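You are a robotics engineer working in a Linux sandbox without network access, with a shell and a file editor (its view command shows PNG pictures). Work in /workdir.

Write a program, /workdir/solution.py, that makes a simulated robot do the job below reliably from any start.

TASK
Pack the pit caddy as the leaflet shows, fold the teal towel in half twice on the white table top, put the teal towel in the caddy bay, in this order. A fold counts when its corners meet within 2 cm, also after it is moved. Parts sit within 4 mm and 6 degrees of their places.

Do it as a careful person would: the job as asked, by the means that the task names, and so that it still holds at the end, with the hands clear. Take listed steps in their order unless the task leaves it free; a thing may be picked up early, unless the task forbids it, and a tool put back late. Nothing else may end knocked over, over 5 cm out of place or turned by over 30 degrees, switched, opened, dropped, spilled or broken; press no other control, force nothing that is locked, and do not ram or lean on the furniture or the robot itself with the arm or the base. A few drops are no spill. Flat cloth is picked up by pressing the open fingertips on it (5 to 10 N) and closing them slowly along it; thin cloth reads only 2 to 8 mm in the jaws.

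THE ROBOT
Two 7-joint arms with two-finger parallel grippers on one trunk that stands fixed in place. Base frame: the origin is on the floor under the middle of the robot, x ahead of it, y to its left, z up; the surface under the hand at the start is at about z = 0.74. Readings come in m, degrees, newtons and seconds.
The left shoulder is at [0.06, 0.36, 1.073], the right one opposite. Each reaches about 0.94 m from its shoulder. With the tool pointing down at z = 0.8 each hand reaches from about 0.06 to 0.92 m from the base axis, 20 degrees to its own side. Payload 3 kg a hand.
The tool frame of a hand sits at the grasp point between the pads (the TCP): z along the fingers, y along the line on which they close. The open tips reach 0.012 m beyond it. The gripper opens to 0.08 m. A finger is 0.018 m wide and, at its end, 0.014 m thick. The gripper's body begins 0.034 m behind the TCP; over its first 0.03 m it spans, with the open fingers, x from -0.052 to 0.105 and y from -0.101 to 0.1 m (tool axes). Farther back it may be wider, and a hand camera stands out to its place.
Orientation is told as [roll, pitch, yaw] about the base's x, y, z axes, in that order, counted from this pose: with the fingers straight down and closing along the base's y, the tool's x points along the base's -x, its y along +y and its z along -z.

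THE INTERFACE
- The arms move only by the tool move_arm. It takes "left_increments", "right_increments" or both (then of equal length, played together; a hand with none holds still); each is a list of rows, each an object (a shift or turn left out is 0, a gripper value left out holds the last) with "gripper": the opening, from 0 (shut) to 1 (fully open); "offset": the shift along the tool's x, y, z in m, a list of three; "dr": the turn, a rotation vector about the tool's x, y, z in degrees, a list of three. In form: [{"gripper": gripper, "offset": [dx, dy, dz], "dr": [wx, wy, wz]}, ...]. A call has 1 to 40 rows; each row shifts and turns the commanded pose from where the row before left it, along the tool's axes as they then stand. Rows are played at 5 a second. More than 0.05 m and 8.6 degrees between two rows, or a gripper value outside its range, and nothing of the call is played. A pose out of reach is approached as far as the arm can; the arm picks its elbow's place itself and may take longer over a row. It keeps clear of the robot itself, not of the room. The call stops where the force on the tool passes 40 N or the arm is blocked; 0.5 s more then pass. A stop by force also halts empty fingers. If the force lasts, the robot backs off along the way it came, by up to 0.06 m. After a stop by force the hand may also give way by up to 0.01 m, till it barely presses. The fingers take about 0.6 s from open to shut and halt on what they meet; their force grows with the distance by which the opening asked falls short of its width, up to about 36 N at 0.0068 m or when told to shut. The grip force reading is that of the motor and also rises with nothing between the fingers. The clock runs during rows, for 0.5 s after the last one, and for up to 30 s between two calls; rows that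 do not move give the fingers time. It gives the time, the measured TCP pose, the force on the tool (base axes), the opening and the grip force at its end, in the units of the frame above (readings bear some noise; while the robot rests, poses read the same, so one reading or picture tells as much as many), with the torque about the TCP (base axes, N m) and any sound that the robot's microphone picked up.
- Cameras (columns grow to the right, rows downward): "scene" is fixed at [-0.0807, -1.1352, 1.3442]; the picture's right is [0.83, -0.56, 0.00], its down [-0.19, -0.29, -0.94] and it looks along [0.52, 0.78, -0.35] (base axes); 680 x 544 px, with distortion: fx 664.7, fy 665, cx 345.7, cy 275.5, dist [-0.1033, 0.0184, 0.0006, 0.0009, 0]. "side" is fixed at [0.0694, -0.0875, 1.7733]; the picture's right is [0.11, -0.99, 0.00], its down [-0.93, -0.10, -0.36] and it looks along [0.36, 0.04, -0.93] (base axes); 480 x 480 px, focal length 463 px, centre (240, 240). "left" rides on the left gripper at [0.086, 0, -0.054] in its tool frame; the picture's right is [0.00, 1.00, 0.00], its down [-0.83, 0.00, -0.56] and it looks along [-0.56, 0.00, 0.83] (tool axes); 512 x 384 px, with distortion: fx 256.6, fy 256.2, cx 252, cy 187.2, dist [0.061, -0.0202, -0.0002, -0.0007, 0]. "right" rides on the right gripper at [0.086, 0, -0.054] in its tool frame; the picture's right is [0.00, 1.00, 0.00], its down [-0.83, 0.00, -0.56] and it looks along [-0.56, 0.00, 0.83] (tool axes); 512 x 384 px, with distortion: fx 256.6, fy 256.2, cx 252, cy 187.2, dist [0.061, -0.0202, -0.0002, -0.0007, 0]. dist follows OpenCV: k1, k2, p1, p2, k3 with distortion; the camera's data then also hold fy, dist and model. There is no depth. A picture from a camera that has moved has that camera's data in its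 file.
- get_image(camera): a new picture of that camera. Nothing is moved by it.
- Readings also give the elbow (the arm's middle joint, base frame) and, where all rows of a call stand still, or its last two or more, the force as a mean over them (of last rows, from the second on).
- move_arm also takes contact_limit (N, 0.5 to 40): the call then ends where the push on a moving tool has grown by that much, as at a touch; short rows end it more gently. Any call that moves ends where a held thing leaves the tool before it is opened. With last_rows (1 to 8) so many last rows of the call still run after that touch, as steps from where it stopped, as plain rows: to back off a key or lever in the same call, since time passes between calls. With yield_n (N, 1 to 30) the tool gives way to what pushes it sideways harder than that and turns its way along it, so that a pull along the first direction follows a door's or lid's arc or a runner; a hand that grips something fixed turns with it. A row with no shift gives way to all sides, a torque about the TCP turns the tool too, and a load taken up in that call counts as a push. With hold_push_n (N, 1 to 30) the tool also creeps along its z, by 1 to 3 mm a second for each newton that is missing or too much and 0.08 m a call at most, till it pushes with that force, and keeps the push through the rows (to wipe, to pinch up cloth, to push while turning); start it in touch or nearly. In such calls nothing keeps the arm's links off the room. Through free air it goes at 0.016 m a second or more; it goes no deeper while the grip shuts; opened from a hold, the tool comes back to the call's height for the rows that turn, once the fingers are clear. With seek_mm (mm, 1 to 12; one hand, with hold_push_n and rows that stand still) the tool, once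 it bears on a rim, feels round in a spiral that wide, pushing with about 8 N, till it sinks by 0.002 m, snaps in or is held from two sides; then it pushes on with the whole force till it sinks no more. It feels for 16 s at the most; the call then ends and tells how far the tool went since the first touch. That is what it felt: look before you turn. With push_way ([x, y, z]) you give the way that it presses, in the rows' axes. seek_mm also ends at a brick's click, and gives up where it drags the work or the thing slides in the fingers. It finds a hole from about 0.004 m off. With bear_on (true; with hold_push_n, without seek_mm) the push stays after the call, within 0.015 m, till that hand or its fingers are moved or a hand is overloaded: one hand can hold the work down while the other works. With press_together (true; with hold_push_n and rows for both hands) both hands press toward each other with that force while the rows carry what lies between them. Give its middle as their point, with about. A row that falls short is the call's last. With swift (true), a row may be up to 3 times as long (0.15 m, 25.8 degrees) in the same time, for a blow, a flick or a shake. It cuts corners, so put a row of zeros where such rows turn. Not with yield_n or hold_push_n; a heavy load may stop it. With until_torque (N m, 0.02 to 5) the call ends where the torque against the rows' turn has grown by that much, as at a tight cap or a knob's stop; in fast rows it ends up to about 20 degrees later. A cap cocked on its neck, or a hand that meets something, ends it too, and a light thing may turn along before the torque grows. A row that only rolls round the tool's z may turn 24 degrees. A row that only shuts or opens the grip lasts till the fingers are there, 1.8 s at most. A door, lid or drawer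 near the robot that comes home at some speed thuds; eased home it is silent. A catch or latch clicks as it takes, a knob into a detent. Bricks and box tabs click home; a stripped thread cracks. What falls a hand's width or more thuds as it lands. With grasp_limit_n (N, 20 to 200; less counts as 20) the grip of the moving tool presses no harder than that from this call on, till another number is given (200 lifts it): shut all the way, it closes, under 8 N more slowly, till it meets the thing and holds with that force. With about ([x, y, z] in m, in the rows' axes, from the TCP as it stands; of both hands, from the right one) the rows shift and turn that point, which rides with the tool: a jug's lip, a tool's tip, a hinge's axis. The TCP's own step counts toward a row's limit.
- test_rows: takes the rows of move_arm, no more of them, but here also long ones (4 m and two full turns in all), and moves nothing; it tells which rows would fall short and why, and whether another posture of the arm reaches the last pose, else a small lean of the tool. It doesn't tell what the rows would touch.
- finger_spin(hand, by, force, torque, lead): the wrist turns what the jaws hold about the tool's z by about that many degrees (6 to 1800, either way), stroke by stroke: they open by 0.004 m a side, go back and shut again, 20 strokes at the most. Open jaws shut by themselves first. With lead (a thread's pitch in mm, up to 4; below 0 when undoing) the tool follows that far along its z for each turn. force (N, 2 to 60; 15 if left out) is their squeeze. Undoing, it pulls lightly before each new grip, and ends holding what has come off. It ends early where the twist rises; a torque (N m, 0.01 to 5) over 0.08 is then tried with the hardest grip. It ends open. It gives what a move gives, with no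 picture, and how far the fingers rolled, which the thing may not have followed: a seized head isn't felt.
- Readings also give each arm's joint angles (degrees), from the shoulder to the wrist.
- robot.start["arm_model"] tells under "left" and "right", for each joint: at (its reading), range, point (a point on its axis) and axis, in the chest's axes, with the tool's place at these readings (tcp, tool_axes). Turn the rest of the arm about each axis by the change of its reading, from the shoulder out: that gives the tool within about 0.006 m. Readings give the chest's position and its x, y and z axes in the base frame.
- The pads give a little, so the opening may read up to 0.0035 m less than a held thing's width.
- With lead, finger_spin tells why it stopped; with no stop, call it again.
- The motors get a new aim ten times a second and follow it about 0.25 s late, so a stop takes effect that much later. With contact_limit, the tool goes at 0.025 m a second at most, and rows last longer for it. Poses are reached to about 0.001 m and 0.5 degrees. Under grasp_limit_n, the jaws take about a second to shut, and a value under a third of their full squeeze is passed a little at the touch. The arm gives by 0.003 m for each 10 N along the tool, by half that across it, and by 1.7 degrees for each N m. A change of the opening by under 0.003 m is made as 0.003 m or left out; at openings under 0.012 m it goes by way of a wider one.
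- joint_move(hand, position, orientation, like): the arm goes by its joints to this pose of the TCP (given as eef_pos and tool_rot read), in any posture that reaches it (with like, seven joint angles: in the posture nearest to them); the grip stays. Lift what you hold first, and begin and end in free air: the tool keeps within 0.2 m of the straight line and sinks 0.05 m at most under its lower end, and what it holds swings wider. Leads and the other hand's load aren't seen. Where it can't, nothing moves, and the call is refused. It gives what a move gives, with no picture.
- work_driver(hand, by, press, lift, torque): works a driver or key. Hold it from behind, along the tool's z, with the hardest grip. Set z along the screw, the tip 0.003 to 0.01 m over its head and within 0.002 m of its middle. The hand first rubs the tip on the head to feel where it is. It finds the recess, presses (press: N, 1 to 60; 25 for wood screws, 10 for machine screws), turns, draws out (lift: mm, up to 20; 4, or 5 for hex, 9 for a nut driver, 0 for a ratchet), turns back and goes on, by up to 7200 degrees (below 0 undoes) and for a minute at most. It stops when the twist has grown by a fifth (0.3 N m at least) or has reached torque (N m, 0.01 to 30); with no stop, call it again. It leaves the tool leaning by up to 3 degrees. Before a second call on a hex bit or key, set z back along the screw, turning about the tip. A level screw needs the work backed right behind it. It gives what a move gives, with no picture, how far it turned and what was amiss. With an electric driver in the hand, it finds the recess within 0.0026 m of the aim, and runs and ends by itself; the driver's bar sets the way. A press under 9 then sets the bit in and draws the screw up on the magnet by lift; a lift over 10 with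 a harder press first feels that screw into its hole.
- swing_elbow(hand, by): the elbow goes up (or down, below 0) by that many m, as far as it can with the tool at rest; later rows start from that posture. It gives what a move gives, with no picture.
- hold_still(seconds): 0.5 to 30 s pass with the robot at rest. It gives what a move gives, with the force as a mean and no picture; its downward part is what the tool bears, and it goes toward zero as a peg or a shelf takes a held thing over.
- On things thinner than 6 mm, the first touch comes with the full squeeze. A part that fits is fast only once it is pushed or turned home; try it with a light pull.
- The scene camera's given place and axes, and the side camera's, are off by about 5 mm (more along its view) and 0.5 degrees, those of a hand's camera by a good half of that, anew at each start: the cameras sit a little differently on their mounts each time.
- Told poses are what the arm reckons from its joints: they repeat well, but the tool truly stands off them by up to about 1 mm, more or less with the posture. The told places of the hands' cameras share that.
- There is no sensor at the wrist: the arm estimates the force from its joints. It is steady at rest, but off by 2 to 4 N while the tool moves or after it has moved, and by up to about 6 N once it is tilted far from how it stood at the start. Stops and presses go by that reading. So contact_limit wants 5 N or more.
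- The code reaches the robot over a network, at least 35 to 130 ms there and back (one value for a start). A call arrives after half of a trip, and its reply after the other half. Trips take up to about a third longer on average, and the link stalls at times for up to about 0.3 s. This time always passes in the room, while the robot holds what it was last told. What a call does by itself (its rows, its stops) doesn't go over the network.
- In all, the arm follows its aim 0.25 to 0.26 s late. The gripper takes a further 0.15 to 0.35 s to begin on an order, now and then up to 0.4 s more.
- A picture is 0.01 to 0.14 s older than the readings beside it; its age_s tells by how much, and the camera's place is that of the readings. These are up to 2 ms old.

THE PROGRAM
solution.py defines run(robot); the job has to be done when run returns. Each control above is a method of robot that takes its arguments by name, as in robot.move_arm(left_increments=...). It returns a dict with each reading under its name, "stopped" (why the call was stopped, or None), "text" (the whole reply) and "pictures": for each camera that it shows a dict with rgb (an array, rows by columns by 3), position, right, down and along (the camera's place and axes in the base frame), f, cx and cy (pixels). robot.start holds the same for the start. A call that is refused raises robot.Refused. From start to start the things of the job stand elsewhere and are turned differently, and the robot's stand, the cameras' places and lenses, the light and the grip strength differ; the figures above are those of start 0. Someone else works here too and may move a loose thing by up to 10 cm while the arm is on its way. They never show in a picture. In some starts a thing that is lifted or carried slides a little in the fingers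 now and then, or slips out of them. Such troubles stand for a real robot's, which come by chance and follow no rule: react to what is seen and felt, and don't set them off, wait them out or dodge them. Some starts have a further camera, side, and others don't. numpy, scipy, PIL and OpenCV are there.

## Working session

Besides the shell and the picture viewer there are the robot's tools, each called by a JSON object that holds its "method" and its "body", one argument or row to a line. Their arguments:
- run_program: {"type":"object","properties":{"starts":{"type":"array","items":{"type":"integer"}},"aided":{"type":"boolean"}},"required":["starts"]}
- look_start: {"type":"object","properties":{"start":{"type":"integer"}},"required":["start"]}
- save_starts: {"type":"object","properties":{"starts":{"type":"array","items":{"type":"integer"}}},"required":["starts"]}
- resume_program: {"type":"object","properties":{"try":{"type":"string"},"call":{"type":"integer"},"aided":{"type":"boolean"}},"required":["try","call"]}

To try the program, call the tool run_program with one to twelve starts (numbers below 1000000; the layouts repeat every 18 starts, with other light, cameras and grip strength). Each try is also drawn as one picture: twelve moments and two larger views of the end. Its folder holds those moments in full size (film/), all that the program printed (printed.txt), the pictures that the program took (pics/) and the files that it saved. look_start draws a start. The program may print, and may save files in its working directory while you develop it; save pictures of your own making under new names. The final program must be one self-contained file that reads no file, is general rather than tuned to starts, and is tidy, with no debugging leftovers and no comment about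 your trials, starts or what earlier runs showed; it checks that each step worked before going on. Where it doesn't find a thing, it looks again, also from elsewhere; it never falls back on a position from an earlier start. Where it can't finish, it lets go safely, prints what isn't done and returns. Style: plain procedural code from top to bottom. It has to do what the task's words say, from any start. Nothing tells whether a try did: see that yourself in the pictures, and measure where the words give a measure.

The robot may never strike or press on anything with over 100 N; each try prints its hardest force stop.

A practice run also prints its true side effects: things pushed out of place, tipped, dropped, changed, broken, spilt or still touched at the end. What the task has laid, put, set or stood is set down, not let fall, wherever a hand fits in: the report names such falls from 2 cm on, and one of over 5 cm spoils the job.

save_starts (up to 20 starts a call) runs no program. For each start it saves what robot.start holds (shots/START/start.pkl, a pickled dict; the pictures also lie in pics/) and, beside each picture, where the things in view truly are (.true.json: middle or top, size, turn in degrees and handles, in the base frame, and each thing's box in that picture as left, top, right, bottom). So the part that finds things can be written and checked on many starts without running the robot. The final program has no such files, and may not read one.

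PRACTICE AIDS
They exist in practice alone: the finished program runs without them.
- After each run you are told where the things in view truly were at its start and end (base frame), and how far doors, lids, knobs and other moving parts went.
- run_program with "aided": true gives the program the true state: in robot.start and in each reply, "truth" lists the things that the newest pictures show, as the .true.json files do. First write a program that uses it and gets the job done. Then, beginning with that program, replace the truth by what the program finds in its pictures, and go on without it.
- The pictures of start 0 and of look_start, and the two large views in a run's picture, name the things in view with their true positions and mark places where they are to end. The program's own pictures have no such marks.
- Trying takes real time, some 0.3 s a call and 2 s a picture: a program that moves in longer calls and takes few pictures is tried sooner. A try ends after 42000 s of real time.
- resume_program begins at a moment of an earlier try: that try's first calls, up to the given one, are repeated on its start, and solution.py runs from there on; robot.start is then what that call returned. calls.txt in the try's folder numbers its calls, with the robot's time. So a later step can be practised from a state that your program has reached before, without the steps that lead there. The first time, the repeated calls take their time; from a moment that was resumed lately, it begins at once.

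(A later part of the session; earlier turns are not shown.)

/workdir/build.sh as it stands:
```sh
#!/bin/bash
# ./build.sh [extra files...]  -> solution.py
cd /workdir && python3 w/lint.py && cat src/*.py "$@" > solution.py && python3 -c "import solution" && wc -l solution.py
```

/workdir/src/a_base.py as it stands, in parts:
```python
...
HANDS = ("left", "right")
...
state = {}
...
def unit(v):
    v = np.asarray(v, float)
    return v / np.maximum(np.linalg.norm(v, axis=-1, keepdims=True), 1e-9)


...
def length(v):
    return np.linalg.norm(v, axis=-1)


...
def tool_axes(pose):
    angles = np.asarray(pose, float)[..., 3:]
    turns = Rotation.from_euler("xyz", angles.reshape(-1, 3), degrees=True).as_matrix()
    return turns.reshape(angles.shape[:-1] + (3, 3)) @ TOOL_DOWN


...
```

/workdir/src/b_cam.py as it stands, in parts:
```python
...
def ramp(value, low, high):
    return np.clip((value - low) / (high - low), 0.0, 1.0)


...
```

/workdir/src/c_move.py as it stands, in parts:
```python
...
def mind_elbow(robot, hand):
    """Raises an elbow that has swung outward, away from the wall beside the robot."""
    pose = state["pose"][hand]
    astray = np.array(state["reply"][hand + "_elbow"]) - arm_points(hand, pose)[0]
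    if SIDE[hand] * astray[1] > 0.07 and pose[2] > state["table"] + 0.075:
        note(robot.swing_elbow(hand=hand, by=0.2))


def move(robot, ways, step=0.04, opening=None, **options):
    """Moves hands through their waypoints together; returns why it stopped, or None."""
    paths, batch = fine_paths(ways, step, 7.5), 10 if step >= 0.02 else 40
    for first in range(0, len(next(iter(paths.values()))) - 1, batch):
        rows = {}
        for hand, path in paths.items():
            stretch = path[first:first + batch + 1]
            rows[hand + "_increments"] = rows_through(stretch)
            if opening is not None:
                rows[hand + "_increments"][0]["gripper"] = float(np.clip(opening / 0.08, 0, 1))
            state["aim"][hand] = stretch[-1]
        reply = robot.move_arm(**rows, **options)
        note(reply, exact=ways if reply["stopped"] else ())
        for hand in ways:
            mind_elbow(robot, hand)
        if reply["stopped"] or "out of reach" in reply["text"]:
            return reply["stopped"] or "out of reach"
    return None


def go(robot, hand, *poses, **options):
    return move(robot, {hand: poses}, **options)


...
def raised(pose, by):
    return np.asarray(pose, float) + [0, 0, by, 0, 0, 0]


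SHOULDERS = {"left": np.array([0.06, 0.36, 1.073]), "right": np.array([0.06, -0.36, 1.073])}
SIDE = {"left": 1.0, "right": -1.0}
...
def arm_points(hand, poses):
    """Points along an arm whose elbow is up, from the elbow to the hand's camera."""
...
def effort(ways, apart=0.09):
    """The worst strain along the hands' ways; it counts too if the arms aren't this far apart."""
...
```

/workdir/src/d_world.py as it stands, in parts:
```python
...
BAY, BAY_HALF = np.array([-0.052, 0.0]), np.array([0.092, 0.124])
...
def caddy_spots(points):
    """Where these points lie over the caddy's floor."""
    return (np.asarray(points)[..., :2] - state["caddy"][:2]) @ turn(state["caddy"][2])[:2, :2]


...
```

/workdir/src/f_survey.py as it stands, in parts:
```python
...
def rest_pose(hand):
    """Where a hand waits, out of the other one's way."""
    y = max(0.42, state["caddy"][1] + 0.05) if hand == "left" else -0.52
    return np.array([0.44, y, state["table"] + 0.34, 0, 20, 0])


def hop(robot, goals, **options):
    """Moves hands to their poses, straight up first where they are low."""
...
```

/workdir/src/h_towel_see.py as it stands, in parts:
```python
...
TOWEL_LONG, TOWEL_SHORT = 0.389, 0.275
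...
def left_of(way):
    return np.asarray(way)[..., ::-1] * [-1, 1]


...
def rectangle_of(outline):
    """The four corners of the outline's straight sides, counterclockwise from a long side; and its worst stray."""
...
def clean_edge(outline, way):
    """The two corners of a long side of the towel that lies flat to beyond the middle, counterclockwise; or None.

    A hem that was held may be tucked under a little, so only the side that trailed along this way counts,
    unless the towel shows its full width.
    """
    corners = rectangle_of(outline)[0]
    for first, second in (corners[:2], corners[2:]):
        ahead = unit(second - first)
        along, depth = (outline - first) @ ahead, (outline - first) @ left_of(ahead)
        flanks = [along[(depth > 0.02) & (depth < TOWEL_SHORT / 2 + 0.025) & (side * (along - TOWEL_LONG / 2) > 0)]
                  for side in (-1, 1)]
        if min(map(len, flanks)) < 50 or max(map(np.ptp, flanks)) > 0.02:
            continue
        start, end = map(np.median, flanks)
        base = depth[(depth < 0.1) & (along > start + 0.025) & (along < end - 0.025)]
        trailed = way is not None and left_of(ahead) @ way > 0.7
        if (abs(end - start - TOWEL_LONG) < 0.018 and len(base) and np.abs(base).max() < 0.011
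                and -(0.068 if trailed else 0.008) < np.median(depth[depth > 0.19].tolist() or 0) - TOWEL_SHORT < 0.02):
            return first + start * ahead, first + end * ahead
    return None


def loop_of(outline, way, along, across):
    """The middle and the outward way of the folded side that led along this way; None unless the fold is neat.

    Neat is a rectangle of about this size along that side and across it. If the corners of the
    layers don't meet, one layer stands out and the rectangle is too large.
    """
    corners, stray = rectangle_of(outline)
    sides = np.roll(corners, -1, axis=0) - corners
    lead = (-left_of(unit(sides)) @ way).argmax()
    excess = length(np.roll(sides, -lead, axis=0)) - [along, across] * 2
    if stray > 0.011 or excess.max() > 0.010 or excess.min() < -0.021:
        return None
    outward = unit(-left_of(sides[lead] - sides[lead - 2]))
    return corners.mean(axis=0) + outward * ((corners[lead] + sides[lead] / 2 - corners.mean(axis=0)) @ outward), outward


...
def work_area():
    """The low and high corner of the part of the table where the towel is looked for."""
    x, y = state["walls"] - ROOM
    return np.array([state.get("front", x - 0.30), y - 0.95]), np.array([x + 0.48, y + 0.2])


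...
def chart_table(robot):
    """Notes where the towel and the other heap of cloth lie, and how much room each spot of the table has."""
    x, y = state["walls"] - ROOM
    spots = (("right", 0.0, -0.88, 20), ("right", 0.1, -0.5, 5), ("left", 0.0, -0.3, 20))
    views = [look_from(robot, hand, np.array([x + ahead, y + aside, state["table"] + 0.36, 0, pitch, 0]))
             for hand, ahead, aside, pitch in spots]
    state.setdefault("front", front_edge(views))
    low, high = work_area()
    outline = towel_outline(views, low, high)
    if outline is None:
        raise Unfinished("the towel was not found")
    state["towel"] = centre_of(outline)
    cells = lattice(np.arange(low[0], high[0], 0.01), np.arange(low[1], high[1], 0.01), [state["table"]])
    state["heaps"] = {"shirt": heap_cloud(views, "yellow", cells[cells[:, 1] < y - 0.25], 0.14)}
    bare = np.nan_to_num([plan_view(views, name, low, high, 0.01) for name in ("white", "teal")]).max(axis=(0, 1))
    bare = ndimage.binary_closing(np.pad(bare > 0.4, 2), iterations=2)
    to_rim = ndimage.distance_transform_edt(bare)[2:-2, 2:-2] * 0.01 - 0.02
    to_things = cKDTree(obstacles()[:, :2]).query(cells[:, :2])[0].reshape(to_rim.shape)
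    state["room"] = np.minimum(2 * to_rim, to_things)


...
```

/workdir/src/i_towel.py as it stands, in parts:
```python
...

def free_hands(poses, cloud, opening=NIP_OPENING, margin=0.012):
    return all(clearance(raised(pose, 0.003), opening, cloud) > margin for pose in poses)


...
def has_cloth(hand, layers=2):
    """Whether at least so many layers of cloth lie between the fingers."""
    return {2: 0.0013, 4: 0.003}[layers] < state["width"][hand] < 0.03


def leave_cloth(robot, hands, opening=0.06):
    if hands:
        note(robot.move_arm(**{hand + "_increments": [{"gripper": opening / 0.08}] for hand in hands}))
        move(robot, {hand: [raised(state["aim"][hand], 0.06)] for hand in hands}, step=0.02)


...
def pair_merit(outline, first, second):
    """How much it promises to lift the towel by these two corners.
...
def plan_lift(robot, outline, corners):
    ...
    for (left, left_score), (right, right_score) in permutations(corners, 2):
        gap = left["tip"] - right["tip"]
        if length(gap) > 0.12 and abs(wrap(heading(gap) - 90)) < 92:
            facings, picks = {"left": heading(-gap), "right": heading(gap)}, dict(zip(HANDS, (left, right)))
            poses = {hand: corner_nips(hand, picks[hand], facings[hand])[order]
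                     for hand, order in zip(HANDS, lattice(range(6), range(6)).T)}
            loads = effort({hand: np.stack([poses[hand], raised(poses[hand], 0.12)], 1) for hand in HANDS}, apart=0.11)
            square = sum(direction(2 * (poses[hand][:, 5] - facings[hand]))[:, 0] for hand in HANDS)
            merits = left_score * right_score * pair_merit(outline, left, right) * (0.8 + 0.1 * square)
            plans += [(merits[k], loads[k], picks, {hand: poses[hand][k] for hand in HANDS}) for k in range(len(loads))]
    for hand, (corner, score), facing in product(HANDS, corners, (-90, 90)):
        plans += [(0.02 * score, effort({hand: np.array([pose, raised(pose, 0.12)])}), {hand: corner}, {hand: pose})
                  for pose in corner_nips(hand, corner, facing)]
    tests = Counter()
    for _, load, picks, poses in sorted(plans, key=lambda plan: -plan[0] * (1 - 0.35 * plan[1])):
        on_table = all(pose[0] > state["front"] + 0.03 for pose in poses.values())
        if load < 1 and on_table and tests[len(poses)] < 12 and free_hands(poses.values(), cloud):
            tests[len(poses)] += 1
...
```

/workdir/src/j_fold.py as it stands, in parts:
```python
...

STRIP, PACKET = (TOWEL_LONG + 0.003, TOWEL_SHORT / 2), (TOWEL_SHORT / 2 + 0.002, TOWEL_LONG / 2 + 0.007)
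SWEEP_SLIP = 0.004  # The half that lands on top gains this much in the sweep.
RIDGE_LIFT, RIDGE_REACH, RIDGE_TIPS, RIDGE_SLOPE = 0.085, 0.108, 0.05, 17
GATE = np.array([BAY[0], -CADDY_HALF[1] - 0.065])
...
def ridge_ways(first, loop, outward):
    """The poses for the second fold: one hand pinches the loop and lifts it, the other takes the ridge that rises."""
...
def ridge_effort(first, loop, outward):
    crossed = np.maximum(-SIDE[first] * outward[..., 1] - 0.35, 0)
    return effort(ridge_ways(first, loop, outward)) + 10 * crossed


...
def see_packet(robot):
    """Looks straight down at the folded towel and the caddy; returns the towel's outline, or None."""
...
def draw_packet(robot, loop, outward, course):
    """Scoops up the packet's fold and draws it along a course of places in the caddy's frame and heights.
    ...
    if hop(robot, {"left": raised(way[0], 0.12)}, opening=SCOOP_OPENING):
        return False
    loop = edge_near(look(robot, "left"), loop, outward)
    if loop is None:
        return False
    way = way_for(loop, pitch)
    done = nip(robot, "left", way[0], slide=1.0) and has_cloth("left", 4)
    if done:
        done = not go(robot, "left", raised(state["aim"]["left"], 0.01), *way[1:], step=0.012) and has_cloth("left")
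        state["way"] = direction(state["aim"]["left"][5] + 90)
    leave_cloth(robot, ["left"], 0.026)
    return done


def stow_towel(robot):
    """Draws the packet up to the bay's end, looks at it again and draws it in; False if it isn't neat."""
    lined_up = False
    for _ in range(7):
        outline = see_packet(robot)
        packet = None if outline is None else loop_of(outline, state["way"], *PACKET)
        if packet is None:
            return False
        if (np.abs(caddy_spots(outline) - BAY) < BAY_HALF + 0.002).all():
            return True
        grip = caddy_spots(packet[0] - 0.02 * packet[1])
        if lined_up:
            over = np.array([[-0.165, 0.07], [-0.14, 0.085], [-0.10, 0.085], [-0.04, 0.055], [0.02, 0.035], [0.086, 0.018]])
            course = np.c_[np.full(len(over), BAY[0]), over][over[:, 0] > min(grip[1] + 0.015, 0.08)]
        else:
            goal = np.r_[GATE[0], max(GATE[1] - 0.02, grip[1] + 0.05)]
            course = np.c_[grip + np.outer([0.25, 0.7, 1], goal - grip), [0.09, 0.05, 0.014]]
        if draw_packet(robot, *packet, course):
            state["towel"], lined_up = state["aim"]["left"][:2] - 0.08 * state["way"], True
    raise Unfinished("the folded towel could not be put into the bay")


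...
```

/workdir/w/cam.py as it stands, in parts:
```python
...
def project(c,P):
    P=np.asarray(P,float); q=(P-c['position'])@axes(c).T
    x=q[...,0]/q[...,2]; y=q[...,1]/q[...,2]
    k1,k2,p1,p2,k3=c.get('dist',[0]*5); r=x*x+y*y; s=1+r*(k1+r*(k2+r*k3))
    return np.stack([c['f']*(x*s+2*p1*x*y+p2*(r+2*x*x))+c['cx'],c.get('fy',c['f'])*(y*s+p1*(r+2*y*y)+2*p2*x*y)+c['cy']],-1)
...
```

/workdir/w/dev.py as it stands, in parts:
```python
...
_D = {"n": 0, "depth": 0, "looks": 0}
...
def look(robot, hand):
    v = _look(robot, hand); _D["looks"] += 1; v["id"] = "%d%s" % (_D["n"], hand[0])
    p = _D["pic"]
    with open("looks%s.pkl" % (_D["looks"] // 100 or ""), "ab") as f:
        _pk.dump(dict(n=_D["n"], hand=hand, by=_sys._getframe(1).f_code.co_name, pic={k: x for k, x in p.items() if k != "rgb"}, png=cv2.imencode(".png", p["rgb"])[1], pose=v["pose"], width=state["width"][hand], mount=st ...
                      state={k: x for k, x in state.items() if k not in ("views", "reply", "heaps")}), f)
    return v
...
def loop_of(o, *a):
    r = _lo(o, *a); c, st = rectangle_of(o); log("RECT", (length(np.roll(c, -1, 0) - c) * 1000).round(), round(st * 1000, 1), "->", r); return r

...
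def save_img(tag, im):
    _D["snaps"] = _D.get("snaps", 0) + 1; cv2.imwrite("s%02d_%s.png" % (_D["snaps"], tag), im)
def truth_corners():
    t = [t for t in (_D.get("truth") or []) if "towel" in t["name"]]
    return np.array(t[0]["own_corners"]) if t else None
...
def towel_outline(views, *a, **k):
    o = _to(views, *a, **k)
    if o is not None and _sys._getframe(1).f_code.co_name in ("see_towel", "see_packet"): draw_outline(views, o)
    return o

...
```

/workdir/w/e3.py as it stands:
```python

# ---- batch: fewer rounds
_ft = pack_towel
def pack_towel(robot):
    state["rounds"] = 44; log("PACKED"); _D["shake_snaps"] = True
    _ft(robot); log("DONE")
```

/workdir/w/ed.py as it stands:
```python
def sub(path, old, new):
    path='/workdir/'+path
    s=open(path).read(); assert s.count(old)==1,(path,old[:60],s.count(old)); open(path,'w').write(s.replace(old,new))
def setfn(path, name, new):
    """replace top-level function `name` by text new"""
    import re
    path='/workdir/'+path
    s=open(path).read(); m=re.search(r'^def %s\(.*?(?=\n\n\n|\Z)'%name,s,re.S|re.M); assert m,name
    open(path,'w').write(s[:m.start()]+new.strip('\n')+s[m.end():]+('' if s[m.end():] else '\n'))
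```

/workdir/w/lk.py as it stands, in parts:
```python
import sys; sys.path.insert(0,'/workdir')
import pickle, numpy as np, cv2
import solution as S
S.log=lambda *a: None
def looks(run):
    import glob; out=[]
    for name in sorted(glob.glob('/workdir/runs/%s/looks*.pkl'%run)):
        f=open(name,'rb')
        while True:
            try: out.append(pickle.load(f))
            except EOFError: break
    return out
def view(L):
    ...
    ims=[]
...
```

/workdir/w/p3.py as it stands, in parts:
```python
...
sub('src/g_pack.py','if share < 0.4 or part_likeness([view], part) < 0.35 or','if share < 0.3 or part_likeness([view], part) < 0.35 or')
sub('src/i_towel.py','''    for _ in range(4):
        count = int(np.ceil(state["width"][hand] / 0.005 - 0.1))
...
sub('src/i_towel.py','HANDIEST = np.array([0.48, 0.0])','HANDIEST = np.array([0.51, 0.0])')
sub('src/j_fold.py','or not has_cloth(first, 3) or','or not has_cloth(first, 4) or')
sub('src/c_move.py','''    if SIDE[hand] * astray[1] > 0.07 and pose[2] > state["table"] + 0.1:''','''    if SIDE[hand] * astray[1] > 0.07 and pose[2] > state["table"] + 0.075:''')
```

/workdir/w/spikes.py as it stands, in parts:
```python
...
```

```bash
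cd /workdir/w && python3 spikes.py 061 059 | cut -c1-200; cat nips.py | head -30; python3 nips.py 061 | tail -30 | cut -c1-200
```

```text
059_start0  569 spread_once right 12. ['40N@r5/w40', '40N@r10/w3'] 0.0035
059_start12  528 spread_once left -15. ['44N@r2/w3'] 0.0063
059_start13  388 spread_once right -15. ['110N@r1/w76', '40N@r1/w18'] 0.0022
059_start13  495 fold_across right -15. ['59N@r4/w44'] 0.0043
059_start16  566 spread_once left -15. ['40N@r11/w8'] 0.0028
059_start16  664 spread_once right 12. ['40N@r4/w50', '54N@r13/w0'] 0
061_start1  543 fold_across right -15. ['48N@r8/w23'] 0
061_start11  529 spread_once right -15. ['54N@r13/w3'] 0.0029
061_start15  813 spread_once right -15. ['62N@r4/w44', '49N@r9/w13'] 0.0024
061_start18  888 fold_across right -15. ['40N@r6/w34', '41N@r10/w4'] 0.0036
061_start20  640 fold_across right -15. ['67N@r7/w28', '50N@r4/w23', '79N@r4/w17', '50N@r4/w12'] 0.0029
061_start9  603 fold_along right -15. ['47N@r13/w3'] 0.0031
{('spread_once', '-15.'): 272, ('spread_once', '12.'): 98, ('fold_along', '-15.'): 37, ('fold_along', '12.'): 15, ('fold_across', '-15.'): 21, ('draw_packet', '12.'): 10, ('draw_packet', '-15.'): 7}
import sys,re,glob,numpy as np
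np.set_printoptions(suppress=True,precision=2,linewidth=200)
def load(runs):
    R=[]
    for f in sorted(sum([glob.glob('/workdir/runs/%s_*/log.txt'%r) for r in runs],[])):
        ctx='pack'; mv=[]
        for l in open(f):
            t=l[12:].strip()
            if t.startswith('> ') and t.split()[1] in('spread_once','fold_along','fold_across','draw_packet'): ctx=t.split()[1]; mv=[]
            m=re.search(r'\[([lr]), \[(.*?)\], \[(.*?)\], ([\d.e-]+)(, \[(.*?)\])?',t)
            if m and t.startswith(('move','STOP')): mv.append(dict(p=np.array(m[2].split(),float),F=np.array(m[3].split(),float),w=float(m[4]),push=m[6] is not None,tq=m[6] and np.array(m[6].split(),float),spike='limit at' in t))
            if t.startswith('nip'):
                k=[i for i,x in enumerate(mv) if x['push']]; h=t.split()[1]
                if k and k[0]: R.append(dict(run=f.split('/')[3],n=int(l[:4]),ctx=ctx,h=h,pose=np.array(re.search(r'\[(.*?)\]',t)[1].split(),float),pre=mv[k[0]-1],first=mv[k[0]],end=mv[k[-1]],spike=any(mv[i]['spike'] for i in k),w=1000*float(re.search(h+r':([-\d.e]+)',t)[1])))
                mv=[]
    return R
if __name__=='__main__':
    R=load(sys.argv[1:])
    for h in('left','right'):
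        for p in(-15,12):
            A=[r for r in R if r['h']==h and r['pose'][4]==p and not r['spike'] and r['ctx']!='draw_packet']
            q=lambda f:np.percentile([f(r) for r in A],[10,50,90])
            print(h,p,len(A),'preFz',q(lambda r:r['pre']['F'][2]),'endFz',q(lambda r:r['end']['F'][2]),'dz',q(lambda r:1000*(r['end']['p'][2]-r['pose'][2])),'miss',sum(r['w']<1.35 for r in A))
    for r in R:
        if r['spike'] or r['ctx']=='fold_across': print(r['run'],r['n'],r['ctx'][:8],r['h'][0],'SP'*r['spike'],r['pose'][[0,1,5]],'pre',r['pre']['F'][2],'dz %.1f'%(1000*(r['end']['p'][2]-r['pose'][2])),'w %.1f'%r['w'])
left -15 83 preFz [-0.88  0.3   2.46] endFz [4.7  5.9  7.18] dz [1.3  2.1  3.68] miss 3
left 12 30 preFz [-0.93  0.9   2.31] endFz [4.48 6.   7.53] dz [1.5  1.8  3.72] miss 1
right -15 105 preFz [-1.06  0.2   1.92] endFz [5.  5.9 7.7] dz [1.6 2.2 3.6] miss 4
right 12 20 preFz [-1.51  0.7   1.85] endFz [4.09 5.8  9.52] dz [1.57 2.15 3.15] miss 0
061_start1 543 fold_acr r SP [ 0.47 -0.26 40.39] pre 0.7 dz 1.4 w 0.0
061_start1 640 fold_acr r  [ 0.47 -0.26 39.52] pre 1.0 dz 2.2 w 3.2
061_start11 529 spread_o r SP [ 0.51 -0.22 77.14] pre 1.0 dz 1.7 w 2.9
061_start11 687 fold_acr l  [   0.59   -0.16 -120.13] pre -1.1 dz 2.3 w 3.3
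061_start12 613 fold_acr r  [ 0.47 -0.34 60.45] pre -1.4 dz 1.8 w 5.0
061_start13 763 fold_acr l  [   0.6    -0.14 -120.12] pre 1.6 dz 0.7 w 3.7
061_start14 678 fold_acr r  [  0.63   0.   169.78] pre 0.6 dz 1.7 w 4.6
061_start15 636 fold_acr l  [   0.57   -0.12 -120.08] pre 0.1 dz 1.8 w 4.2
061_start15 813 spread_o r SP [  0.49  -0.28 103.15] pre -2.3 dz 1.8 w 2.4
061_start17 653 fold_acr r  [ 0.49 -0.29 50.62] pre 0.6 dz 1.3 w 2.7
061_start17 810 fold_acr r  [ 0.46 -0.26 39.06] pre 0.2 dz 0.8 w 3.9
061_start18 670 fold_acr r  [ 0.47 -0.26 39.53] pre 0.4 dz 2.4 w 3.2
061_start18 888 fold_acr r SP [ 0.48 -0.29 49.73] pre 1.9 dz 0.7 w 3.6
061_start20 494 fold_acr l  [   0.55   -0.18 -120.27] pre 0.5 dz 1.6 w 2.9
061_start20 640 fold_acr r SP [ 0.47 -0.34 60.18] pre 0.7 dz 1.7 w 2.9
061_start20 777 fold_acr l  [   0.52   -0.18 -119.17] pre 0.8 dz 1.9 w 3.2
061_start9 603 fold_alo r SP [  0.47  -0.22 101.52] pre -1.1 dz 2.0 w 3.1
061_start9 625 fold_acr r  [ 0.48 -0.21 38.1 ] pre -0.2 dz 1.9 w 3.2
```

```bash
cd /workdir/w && cat > p4.py <<'E'
from ed import *
sub('src/c_move.py','''    pose = state["pose"][hand]
    astray = np.array(state["reply"][hand + "_elbow"]) - arm_points(hand, pose)[0]
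    if SIDE[hand] * astray[1] > 0.07 and pose[2] > state["table"] + 0.075:''','''    astray = np.array(state["reply"][hand + "_elbow"]) - arm_points(hand, state["pose"][hand])[0]
    if SIDE[hand] * astray[1] > 0.07:''')
sub('src/c_move.py','''        for hand in ways:
            mind_elbow(robot, hand)''','''        for hand in ways if step > 0.01 and not options else ():
            mind_elbow(robot, hand)''')
sub('src/i_towel.py','''def free_hands(''','''def cramped(hand, spots):
    """From 0 to 1, how near these spots are to the shoulder, where the arm presses less gently."""
    return ramp(length(spots[..., :2] - SHOULDERS[hand][:2]), 0.51, 0.43)


def free_hands(''')
sub('src/i_towel.py','''            merits = left_score * right_score * pair_merit(outline, left, right) * (0.8 + 0.1 * square)
''','''            ease = 0.8 + 0.1 * square - 0.1 * sum(cramped(hand, poses[hand]) for hand in HANDS)
            merits = left_score * right_score * pair_merit(outline, left, right) * ease
''')
sub('src/j_fold.py','''    return effort(ridge_ways(first, loop, outward)) + 10 * crossed''','''    return np.maximum(effort(ridge_ways(first, loop, outward)), 0.6 + 0.39 * cramped(first, loop)) + 10 * crossed''')
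sub('src/j_fold.py','''        done = not go(robot, "left", raised(state["aim"]["left"], 0.01), *way[1:], step=0.012) and has_cloth("left")
''','''        way[0] = raised(state["aim"]["left"], 0.01)
        done = not any(go(robot, "left", *stretch, step=0.012) for stretch in np.array_split(way, 2))
''')
sub('src/j_fold.py','''    leave_cloth(robot, ["left"], 0.026)
    return done''','''    done = done and has_cloth("left")
    leave_cloth(robot, ["left"], 0.026)
    return done''')
E
python3 p4.py; cat > e1.py <<'E'

CKPT = 111
LIFTS = (0.15, 0.15)
def layers(tag):
    tc = truth_corners(); w = state["way"]
    if "order" not in _D:
        order = [0,1,2,3] if tc[:2,2].sum() < tc[2:,2].sum() else [2,3,0,1]; a = -(tc[:,:2] @ w)
        _D["order"] = order if a[order[0]] < a[order[1]] else [order[1], order[0], order[3], order[2]]
    t = tc[_D["order"]] - tc[_D["order"][3]]
    print(tag, np.round(-t[:3,:2] @ w * 1000), np.round(t[:3,:2] @ left_of(w) * 1000), np.round(t[:3,2]*1000), "max %.0f" % (1000 * length(tc[:,None] - tc).max()))
def experiment(robot):
    state.update(way=state["_way"], folds=2)
    for k, h in enumerate(LIFTS + (0,)):
        outline = see_packet(robot); layers(k)
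        packet = loop_of(outline, state["way"], *PACKET)
        if not h or not packet: break
        grip = caddy_spots(packet[0] - 0.02 * packet[1]); back = caddy_spots(packet[0] - 0.09 * packet[1])
        goal = np.r_[GATE[0], GATE[1] - 0.03]
        course = np.c_[[(grip + back) / 2, back, (back + goal) / 2, goal], [h * .75, h, 0.08, 0.014]]
        draw_packet(robot, *packet, course); state["towel"] = state["aim"]["left"][:2] - 0.08 * state["way"]
E
cd ..; ./build.sh w/dev.py w/exp.py w/e1.py | tail -1
```

```text
2374 solution.py
```

{"method": "resume_program", "body": {
  "try": "061_start11",
  "call": 705,
  "aided": true
}}

```text
start 11: the program ran to its end; ended at 1172 s after 39 calls; force stops 2, the hardest at 55 N; side effects: none; picture: runs/062_start11/film.png
truly, at the start (base frame, m): white dish wheel middle [0.384, 0.012, 0.752], turned 94.0 degrees; white dish wheel middle [0.437, 0.091, 0.752], turned -93.0 degrees; white dish wheel middle [0.514, 0.101, 0.752], turned -94.0 degrees; white dish wheel middle [0.604, 0.095, 0.752], turned -81.0 degrees; red oil bottle middle [0.31, 0.01, 0.784], turned -149.0 degrees; yellow oil bottle middle [0.504, -0.112, 0.784], turned 153.0 degrees; green oil bottle middle [0.474, 0.025, 0.784], turned -156.0 degrees; purple oil bottle middle [0.457, -0.034, 0.784], turned 149.0 degrees; short race pack middle [0.428, -0.099, 0.788], turned 48.0 degrees; short race pack middle [0.661, 0.0, 0.788], turned 100.0 degrees; teal towel middle [0.662, -0.182, 0.76], its own corners [[0.639, -0.18, 0.743], [0.604, -0.267, 0.741], [0.761, -0.153, 0.741], [0.641, -0.077, 0.741]], 23% lying open; white table top top [0.6, -0.15, 0.74], turned -90.0 degrees; caddy bay top [0.408, 0.28,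 0.744], turned -90.0 degrees; pit caddy middle [0.46, 0.28, 0.799], turned -90.0 degrees; leaflet middle [0.794, 0.246, 0.873], turned -89.0 degrees
truly, at the end (base frame, m): white dish wheel middle [0.552, 0.368, 0.831], turned -54.0 degrees; white dish wheel middle [0.553, 0.368, 0.806], turned 125.0 degrees; white dish wheel middle [0.553, 0.368, 0.781], turned 174.0 degrees; white dish wheel middle [0.553, 0.368, 0.756], turned 85.0 degrees; red oil bottle middle [0.527, 0.308, 0.788], turned 143.0 degrees; yellow oil bottle middle [0.58, 0.309, 0.788], turned 92.0 degrees; green oil bottle middle [0.529, 0.178, 0.788], turned -125.0 degrees; purple oil bottle middle [0.581, 0.179, 0.788], turned 119.0 degrees; short race pack middle [0.554, 0.222, 0.792], turned 91.0 degrees; short race pack middle [0.554, 0.265, 0.792], turned 91.0 degrees; teal towel middle [0.413, -0.007, 0.745], its own corners [[0.485, -0.098, 0.748], [0.482, -0.1, 0.747], [0.475, -0.096, 0.742], [0.482, -0.078, 0.747]], 26% lying open; white table top top [0.6, -0.15, 0.74], turned -90.0 degrees; caddy bay top [0.408, 0.278, 0.744], turned -89.0 degrees; yellow club t-shirt middle [0.475, -0.508, 0.776], its own corners (two of the hem, then the upper outer ends) [[0.396, -0.507, 0.742], [0.468, -0.497, 0.742], [0.522, -0.6, 0.741], [0.42, -0.425, 0.741]], the middle of its top edge [0.556, -0.52, 0.745], 19% lying open; pit caddy middle [0.46, 0.279, 0.799], turned -89.0 degrees; folded yellow club t-shirt middle [0.455, -0.785, 0.771], turned -89.0 degrees
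0 [-20.  -0.   5.] [ 7. 14.  5.] [ 1. -6. -2.] max 25
1 [-19.  -0.   4.] [ 2. 11.  4.] [-2. -7. -2.] max 23
2 [-20.  -2.   2.] [ 3. 10.  3.] [-1. -6. -1.] max 22
```

```bash
cd /workdir/w && python3 - <<'E'
s=open('e1.py').read()
s=s[:s.index('def experiment')]+'''def tail_snaps(robot):
    c = truth_corners().mean(0)
    hop(robot, {"left": rest_pose("left")})
    for yaw in (-20, 70):
        R = tool_axes(np.r_[0,0,0,0,-22,yaw]); along = R @ [-.56,0,.83]
        p = c - .19 * along - R @ [.086,0,-.054]
        hop(robot, {"right": np.r_[p,0,-22,yaw]}, opening=.08)
        v = look(robot, "right"); u = np.int32(project(v, c)); k = 5
        im = cv2.resize(np.uint8(255*np.clip(v["rgb"][u[1]-45:u[1]+45, u[0]-70:u[0]+70, ::-1]*1.3,0,1)**.7), None, fx=k, fy=k, interpolation=cv2.INTER_CUBIC)
        for i, q in enumerate(truth_corners()): cv2.putText(im, "."+str(i), tuple(np.int32((project(v, q) - u + [70.5,45.5]) * k)), 0, .5, (255,0,255), 1)
        save_img("tail", im)
def experiment(robot):
    state.update(way=state["_way"], folds=2)
    see_packet(robot); tail_snaps(robot)
'''
open('e1.py','w').write(s)
E
cd ..; grep -E "STOP|nip " runs/062_start11/log.txt | cut -c1-220; ./build.sh w/dev.py w/exp.py w/e1.py | tail -1
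```

```text
  11 1125.0   STOP stopped in row 6 (left hand): the force on the tool passed its limit at 55 N (the readings are from after the stop); the commanded pose is now the measured one [] [l, [ 0.4035 -0.004   0.7567], [-1.2 -
  14 1129.3  nip  left [  0.4028  -0.0005   0.7572  -7.     -15.      11.811 ] -> True {left:0.004,right:0.0801} 
  30 1155.7  nip  left [ 0.4062  0.0635  0.7569 -7.     12.      2.6996] -> True {left:0.0042,right:0.0801} 
2378 solution.py
```

{"method": "resume_program", "body": {
  "try": "061_start11",
  "call": 705,
  "aided": true
}}

```text
start 11: the program ran to its end; ended at 1133 s after 15 calls; force stops 0; side effects: none; picture: runs/063_start11/film.png
truly, at the start (base frame, m): white dish wheel middle [0.384, 0.012, 0.752], turned 94.0 degrees; white dish wheel middle [0.437, 0.091, 0.752], turned -93.0 degrees; white dish wheel middle [0.514, 0.101, 0.752], turned -94.0 degrees; white dish wheel middle [0.604, 0.095, 0.752], turned -81.0 degrees; red oil bottle middle [0.31, 0.01, 0.784], turned -149.0 degrees; yellow oil bottle middle [0.504, -0.112, 0.784], turned 153.0 degrees; green oil bottle middle [0.474, 0.025, 0.784], turned -156.0 degrees; purple oil bottle middle [0.457, -0.034, 0.784], turned 149.0 degrees; short race pack middle [0.428, -0.099, 0.788], turned 48.0 degrees; short race pack middle [0.661, 0.0, 0.788], turned 100.0 degrees; teal towel middle [0.662, -0.182, 0.76], its own corners [[0.639, -0.18, 0.743], [0.604, -0.267, 0.741], [0.761, -0.153, 0.741], [0.641, -0.077, 0.741]], 23% lying open; white table top top [0.6, -0.15, 0.74], turned -90.0 degrees; caddy bay top [0.408, 0.28, 0.744], turned -90.0 degrees; pit caddy middle [0.46, 0.28, 0.799], turned -90.0 degrees; leaflet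 middle [0.794, 0.246, 0.873], turned -89.0 degrees
truly, at the end (base frame, m): white dish wheel middle [0.552, 0.368, 0.831], turned -54.0 degrees; white dish wheel middle [0.553, 0.368, 0.806], turned 125.0 degrees; white dish wheel middle [0.553, 0.368, 0.781], turned 174.0 degrees; white dish wheel middle [0.553, 0.368, 0.756], turned 85.0 degrees; red oil bottle middle [0.527, 0.309, 0.788], turned 143.0 degrees; yellow oil bottle middle [0.58, 0.309, 0.788], turned 92.0 degrees; green oil bottle middle [0.529, 0.178, 0.788], turned -125.0 degrees; purple oil bottle middle [0.581, 0.179, 0.788], turned 119.0 degrees; short race pack middle [0.554, 0.222, 0.792], turned 91.0 degrees; short race pack middle [0.554, 0.265, 0.792], turned 91.0 degrees; teal towel middle [0.42, -0.091, 0.745], its own corners [[0.5, -0.175, 0.747], [0.495, -0.18, 0.745], [0.486, -0.175, 0.741], [0.493, -0.155, 0.748]], 26% lying open; white table top top [0.6, -0.15, 0.74], turned -90.0 degrees; caddy bay top [0.408, 0.278, 0.744], turned -89.0 degrees; yellow club t-shirt middle [0.475, -0.508, 0.776], its own corners (two of the hem, then the upper outer ends) [[0.396, -0.507, 0.742], [0.468, -0.497, 0.742], [0.522, -0.6, 0.741], [0.42, -0.425, 0.741]], the middle of its top edge [0.556, -0.52, 0.745], 19% lying open; pit caddy middle [0.46, 0.279, 0.799], turned -89.0 degrees
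```

```bash
cd /workdir && python3 -c "
import cv2,glob,numpy as np
cv2.imwrite('w/a.png',np.hstack([cv2.imread(f) for f in sorted(glob.glob('runs/063_start11/s*_tail.png'))]))"
```

```text
(no output)
```

View /workdir/w/a.png

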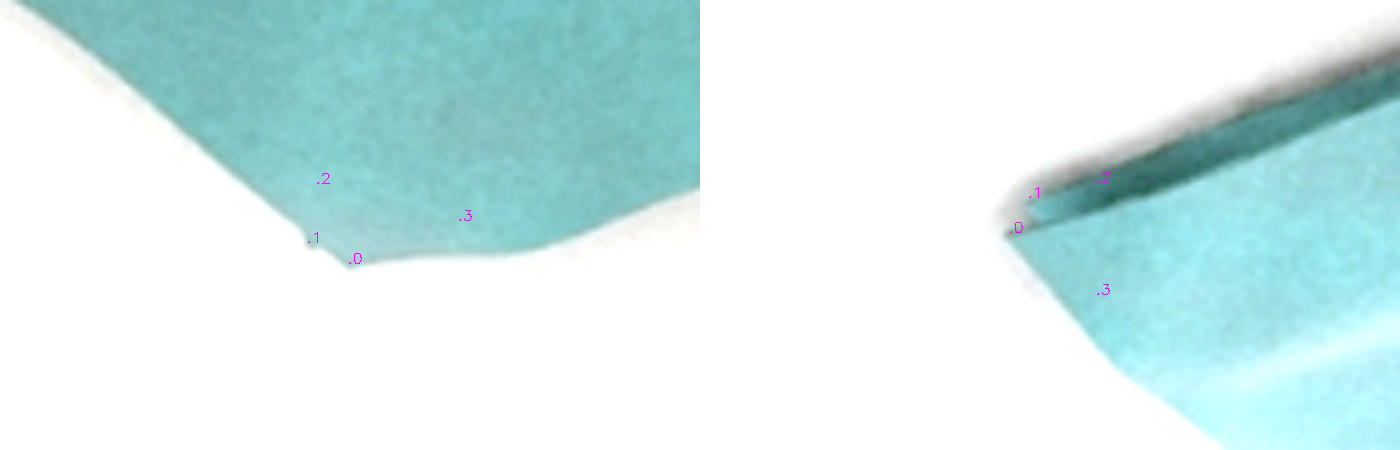

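```bash
cd /workdir/w; cat > t16.py <<'E'
from lk import *
for run in sys.argv[1:]:
    A=looks(run); Ls=[L for L in A if L['by']=='look_from' and L['state'].get('folds')==2]; n=-99
    for L in Ls:
        tc=np.array([t for t in L['truth'] if 'towel' in t['name']][0]['own_corners']); w=L['state']['way']
        if L['n']-n>40:
            B=[l for l in A if l['by']=='fold_across' and l['n']<L['n']][-1]; sc=np.array([t for t in B['truth'] if 'towel' in t['name']][0]['own_corners']); sw=B['state']['way']
            order=[0,1,2,3] if tc[:2,2].sum()<tc[2:,2].sum() else [2,3,0,1]; a=-(tc[:,:2]@w); order=order if a[order[0]]<a[order[1]] else [order[1],order[0],order[3],order[2]]
            s=sc[order]; e=S.unit(s[1,:2]-s[2,:2])
            print(run,'strip: z',np.round((s[:,2]-.74)*1000),'top-bottom along (outward)',np.round(1000*np.array([(s[0]-s[1])[:2]@e,-(s[3]-s[2])[:2]@e])),'across',np.round(-1000*np.array([(s[0]-s[1])[:2]@sw,(s[3]-s[2])[:2]@sw])),'len',np.round(1000*S.length(s[[0,1]]-s[[3,2]])))
        n=L['n']; t=tc[order]-tc[order[3]]
        print('     ',np.round(-t[:3,:2]@w*1000),np.round(t[:3,:2]@S.left_of(w)*1000),'z',np.round((tc[order,2]-.74)*1000))
E
python3 t16.py 061_start11 061_start12 061_start13 061_start17 061_start18 059_start3 059_start5 059_start8
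```

```text
061_start11 strip: z [1. 1. 4. 4.] top-bottom along (outward) [-3. -3.] across [ 4. 10.] len [386. 393.]
      [-20.  -0.   5.] [ 7. 14.  5.] z [8. 1. 5. 7.]
      [-20.  -0.   4.] [ 2. 12.  4.] z [10.  3.  7.  9.]
      [-6. -4.  0.] [1. 6. 0.] z [11. 11. 14. 16.]
061_start12 strip: z [3. 1. 1. 1.] top-bottom along (outward) [4. 7.] across [ 7. 20.] len [388. 377.]
      [-11.  -4.  -7.] [  7.  -3. -18.] z [1. 2. 4. 2.]
      [-5.  2. -8.] [  7.  -3. -17.] z [1. 3. 4. 3.]
      [ 5.  4. -9.] [  3.  -1. -15.] z [5. 7. 8. 8.]
061_start13 strip: z [5. 3. 3. 3.] top-bottom along (outward) [-11.   8.] across [ 7. -9.] len [392. 394.]
      [-15.  -2.   2.] [-2. -0.  2.] z [ 1.  1.  2. 10.]
      [-12.  -1.   1.] [-3. -1.  2.] z [ 1.  1.  2. 10.]
      [-5. -2. -1.] [-5. -4. -1.] z [ 5.  5.  8. 14.]
061_start17 strip: z [1. 1. 1. 2.] top-bottom along (outward) [-3. -1.] across [3. 2.] len [391. 395.]
      [-8.  1.  6.] [ 2. -3.  2.] z [1. 1. 2. 4.]
      [-6.  4.  5.] [ 2. -2.  2.] z [1. 1. 3. 5.]
      [-5.  2.  3.] [ 2. -1.  1.] z [5. 5. 7. 9.]
061_start18 strip: z [ 3.  3.  1. 12.] top-bottom along (outward) [-14.   1.] across [-2.  2.] len [381. 394.]
      [-8.  3.  6.] [ 5. -1.  2.] z [ 1.  1.  8. 20.]
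      [-6.  6.  6.] [5. 0. 3.] z [ 1.  1.  8. 19.]
      [-0.  7.  5.] [7. 5. 6.] z [ 6.  6. 13. 24.]
059_start3 strip: z [17.  1.  1.  3.] top-bottom along (outward) [-2. -3.] across [-6.  7.] len [389. 394.]
      [-5.  6.  6.] [7. 5. 2.] z [1. 3. 5. 6.]
      [-6.  6.  6.] [6. 5. 1.] z [1. 3. 5. 6.]
      [0. 5. 3.] [-2. -3. -2.] z [ 5.  7.  9. 11.]
059_start5 strip: z [13.  4.  1. 10.] top-bottom along (outward) [ 1. -3.] across [-2.  7.] len [391. 393.]
      [-15.   4.   3.] [ 7. 16.  1.] z [ 1.  1.  2. 10.]
      [-9.  5.  3.] [ 3. 14.  1.] z [ 1.  1.  3. 12.]
      [-5.  6.  5.] [ 4. 11.  0.] z [ 5.  5.  8. 17.]
059_start8 strip: z [1. 1. 1. 4.] top-bottom along (outward) [-2. -4.] across [ 3. 10.] len [391. 397.]
      [-13.  -2.   2.] [-0. -4. -0.] z [ 1.  2.  8. 11.]
      [-9. -3.  1.] [ 3. -3. -2.] z [ 1.  1.  8. 11.]
      [-2. -0.  1.] [2. 1. 3.] z [ 5.  6. 12. 16.]
```

```bash
cd /workdir/w && cat > t17.py <<'E'
from lk import *
for run in sys.argv[1:]:
    A=looks(run)
    see=[(a,b) for a,b in zip(A,A[1:]) if a['by']==b['by']=='<listcomp>' and a['hand']=='left' and b['hand']=='right' or (a['by']==b['by']=='see_towel' and a['hand']=='left')]
    for L in [l for l in A if l['by']=='fold_along' and l['hand']=='left']:
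        before=[p for p in see if p[1]['n']<L['n']][-1]; after=[p for p in see if p[0]['n']>L['n']]
        if not after: continue
        after=after[0]; S.state.update(before[0]['state'])
        o=S.towel_outline([view(l) for l in before],*S.work_area()); e=S.clean_edge(o,S.state['way'])
        if e is None: print(run,L['n'],'none'); continue
        miss=[S.length(o-c).min()*1000 for c in e]
        ahead=S.unit(e[1]-e[0]); al,dp=(o-e[0])@ahead,(o-e[0])@S.left_of(ahead)
        far=[dp[(dp>.15)&(abs(al-a)<.01)].max(initial=0)*1000 for a in (.02,.06,.195,.33,.37)]
        tc=np.array([t for t in after[0]['truth'] if 'towel' in t['name']][0]['own_corners'])
        S.state.update(after[0]['state']); o2=S.towel_outline([view(l) for l in after],*S.work_area()); c,st=S.rectangle_of(o2)
        print(run[4:],L['n'],'miss',np.round(miss),'far',np.round(far),'gaps',np.round(S.length(tc[[0,2]]-tc[[1,3]])*1000),'stray %.1f'%(st*1000),np.round(S.length(np.roll(c,-1,0)-c)*1000),np.round(S.length(o2[:,None]-c).min(0)*1000))
E
python3 t17.py 061_start{1,9,11,12,13,14,15,17,18,20} 059_start{3,5,8} | sed 's/  */ /g'
```

```text
start1 511 miss [3. 2.] far [238. 238. 233. 239. 240.] gaps [ 2. 14.] stray 5.3 [395. 135. 394. 132.] [2. 1. 7. 4.]
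start1 609 miss [6. 3.] far [233. 232. 236. 242. 242.] gaps [ 4. 11.] stray 6.4 [393. 132. 397. 134.] [1. 1. 7. 9.]
start9 593 miss [5. 6.] far [220. 220. 226. 223. 220.] gaps [ 9. 18.] stray 8.3 [396. 134. 397. 131.] [ 0. 1. 9. 11.]
start11 655 miss [8. 9.] far [253. 259. 238. 240. 241.] gaps [10. 5.] stray 7.6 [389. 129. 394. 132.] [ 7. 11. 2. 0.]
start12 581 miss [6. 8.] far [248. 249. 250. 248. 254.] gaps [ 8. 21.] stray 6.0 [391. 133. 386. 128.] [3. 1. 6. 9.]
start13 731 miss [14. 6.] far [236. 262. 229. 215. 227.] gaps [13. 12.] stray 8.9 [397. 133. 393. 135.] [13. 8. 4. 7.]
start14 645 miss [18. 3.] far [249. 227. 231. 221. 217.] gaps [39. 19.] stray 8.7 [383. 133. 387. 131.] [3. 4. 4. 4.]
start15 603 miss [2. 6.] far [261. 251. 236. 221. 213.] gaps [13. 8.] stray 3.3 [394. 135. 395. 137.] [4. 2. 1. 3.]
start17 622 miss [8. 5.] far [188. 232. 214. 226. 227.] gaps [11. 23.] stray 7.7 [394. 136. 396. 133.] [1. 3. 8. 9.]
start17 779 miss [7. 5.] far [238. 236. 223. 210. 207.] gaps [2. 4.] stray 5.5 [394. 133. 394. 134.] [4. 3. 8. 8.]
start18 582 miss [5. 6.] far [279. 277. 272. 274. 275.] gaps [37. 10.] stray 12.5 [389. 131. 392. 139.] [15. 5. 10. 3.]
start18 639 miss [ 6. 10.] far [256. 247. 228. 227. 224.] gaps [22. 12.] stray 10.6 [394. 138. 391. 133.] [ 1. 2. 8. 13.]
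start18 855 miss [11. 6.] far [265. 266. 261. 265. 270.] gaps [11. 14.] stray 7.4 [396. 136. 397. 135.] [2. 4. 9. 7.]
start20 462 miss [4. 5.] far [274. 270. 244. 249. 228.] gaps [16. 15.] stray 6.9 [396. 127. 394. 131.] [10. 4. 0. 2.]
start20 606 miss [21. 7.] far [262. 259. 245. 246. 247.] gaps [10. 44.] stray 10.0 [393. 131. 397. 136.] [ 3. 1. 12. 5.]
start20 745 miss [2. 1.] far [222. 230. 247. 257. 262.] gaps [12. 26.] stray 8.0 [391. 129. 394. 132.] [ 6. 10. 2. 1.]
start3 449 miss [5. 4.] far [237. 235. 227. 228. 234.] gaps [12. 5.] stray 7.9 [394. 142. 393. 120.] [ 5. 10. 3. 1.]
start3 503 miss [9. 7.] far [243. 230. 232. 233. 231.] gaps [17. 8.] stray 8.0 [389. 136. 393. 136.] [ 2. 2. 10. 10.]
start5 639 miss [5. 9.] far [230. 228. 227. 238. 243.] gaps [ 9. 12.] stray 8.6 [393. 136. 395. 131.] [ 7. 10. 1. 0.]
start8 531 miss [7. 4.] far [231. 230. 223. 222. 224.] gaps [11. 4.] stray 6.2 [391. 133. 395. 136.] [8. 6. 1. 2.]
```

```bash
cd /workdir/w && cat > p5.py <<'E'
from ed import *
sub('src/h_towel_see.py','''        if (abs(end - start - TOWEL_LONG) < 0.018 and len(base) and np.abs(base).max() < 0.011
                and -(0.068 if trailed else 0.008) < np.median(depth[depth > 0.19].tolist() or 0) - TOWEL_SHORT < 0.02):
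            return first + start * ahead, first + end * ahead
''','''        tucked = TOWEL_SHORT - np.median(depth[depth > 0.19].tolist() or 0)
        ends = first + start * ahead, first + end * ahead
        if (abs(end - start - TOWEL_LONG) < 0.018 and len(base) and np.abs(base).max() < 0.011
                and all(length(outline - corner).min() < 0.013 for corner in ends)
                and -0.02 < tucked < (0.068 if trailed else 0.008)):
            return ends
''')
sub('src/h_towel_see.py','def loop_of(outline, way, along, across):','def loop_of(outline, way, along, across, ragged):')
sub('src/h_towel_see.py','''    layers don't meet, one layer stands out and the rectangle is too large.''','''    layers don't meet, one layer stands out and the rectangle is too large or too ragged.''')
sub('src/h_towel_see.py','if stray > 0.011 or excess','if stray > ragged or excess')
sub('src/j_fold.py','''STRIP, PACKET = (TOWEL_LONG + 0.003, TOWEL_SHORT / 2), (TOWEL_SHORT / 2 + 0.002, TOWEL_LONG / 2 + 0.007)
SWEEP_SLIP = 0.004 ''','''# The towel after each fold: its size along the fold and across it, and how ragged its outline may be.
STRIP = (TOWEL_LONG + 0.003, TOWEL_SHORT / 2, 0.0095)
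PACKET = (TOWEL_SHORT / 2 + 0.002, TOWEL_LONG / 2 + 0.007, 0.0044)
SWEEP_SLIP = 0.006 ''')
sub('src/j_fold.py','''        packet = None if outline is None else loop_of(outline, state["way"], *PACKET)
        if packet is None:
            return False
        if (np.abs(caddy_spots(outline) - BAY) < BAY_HALF + 0.002).all():
            return True
''','''        if outline is None:
            return False
        in_bay = (np.abs(caddy_spots(outline) - BAY) < BAY_HALF + 0.002).all(axis=1)
        packet = loop_of(outline, state["way"], *PACKET[:2], PACKET[2] + 0.003 * in_bay.any())
        if packet is None or in_bay.all():
            return packet is not None
''')
E
python3 p5.py; sed -i 's/= 44;/= 38;/' e3.py; cd ..; ./build.sh w/dev.py w/e3.py | tail -1; cd w; python3 t10.py 2>&1 | tail -5 | cut -c1-200; cd ..
```

```text
2242 solution.py
055_start4 535 [('l', 1, 3), ('r', 2, 28)] 61 36  19 0.1s
055_start4 564 [('l', 0, 4), ('r', 3, 3)] 122 36  19 0.1s
055_start4 593 [('l', 0, 4), ('r', 3, 44)] 141 36  20 0.1s
055_start4 622 [('l', 0, 4), ('r', 3, 80)] 100 36  19 0.2s
055_start6 332 [('r', 2, 39)]  90  19 0.1s
```

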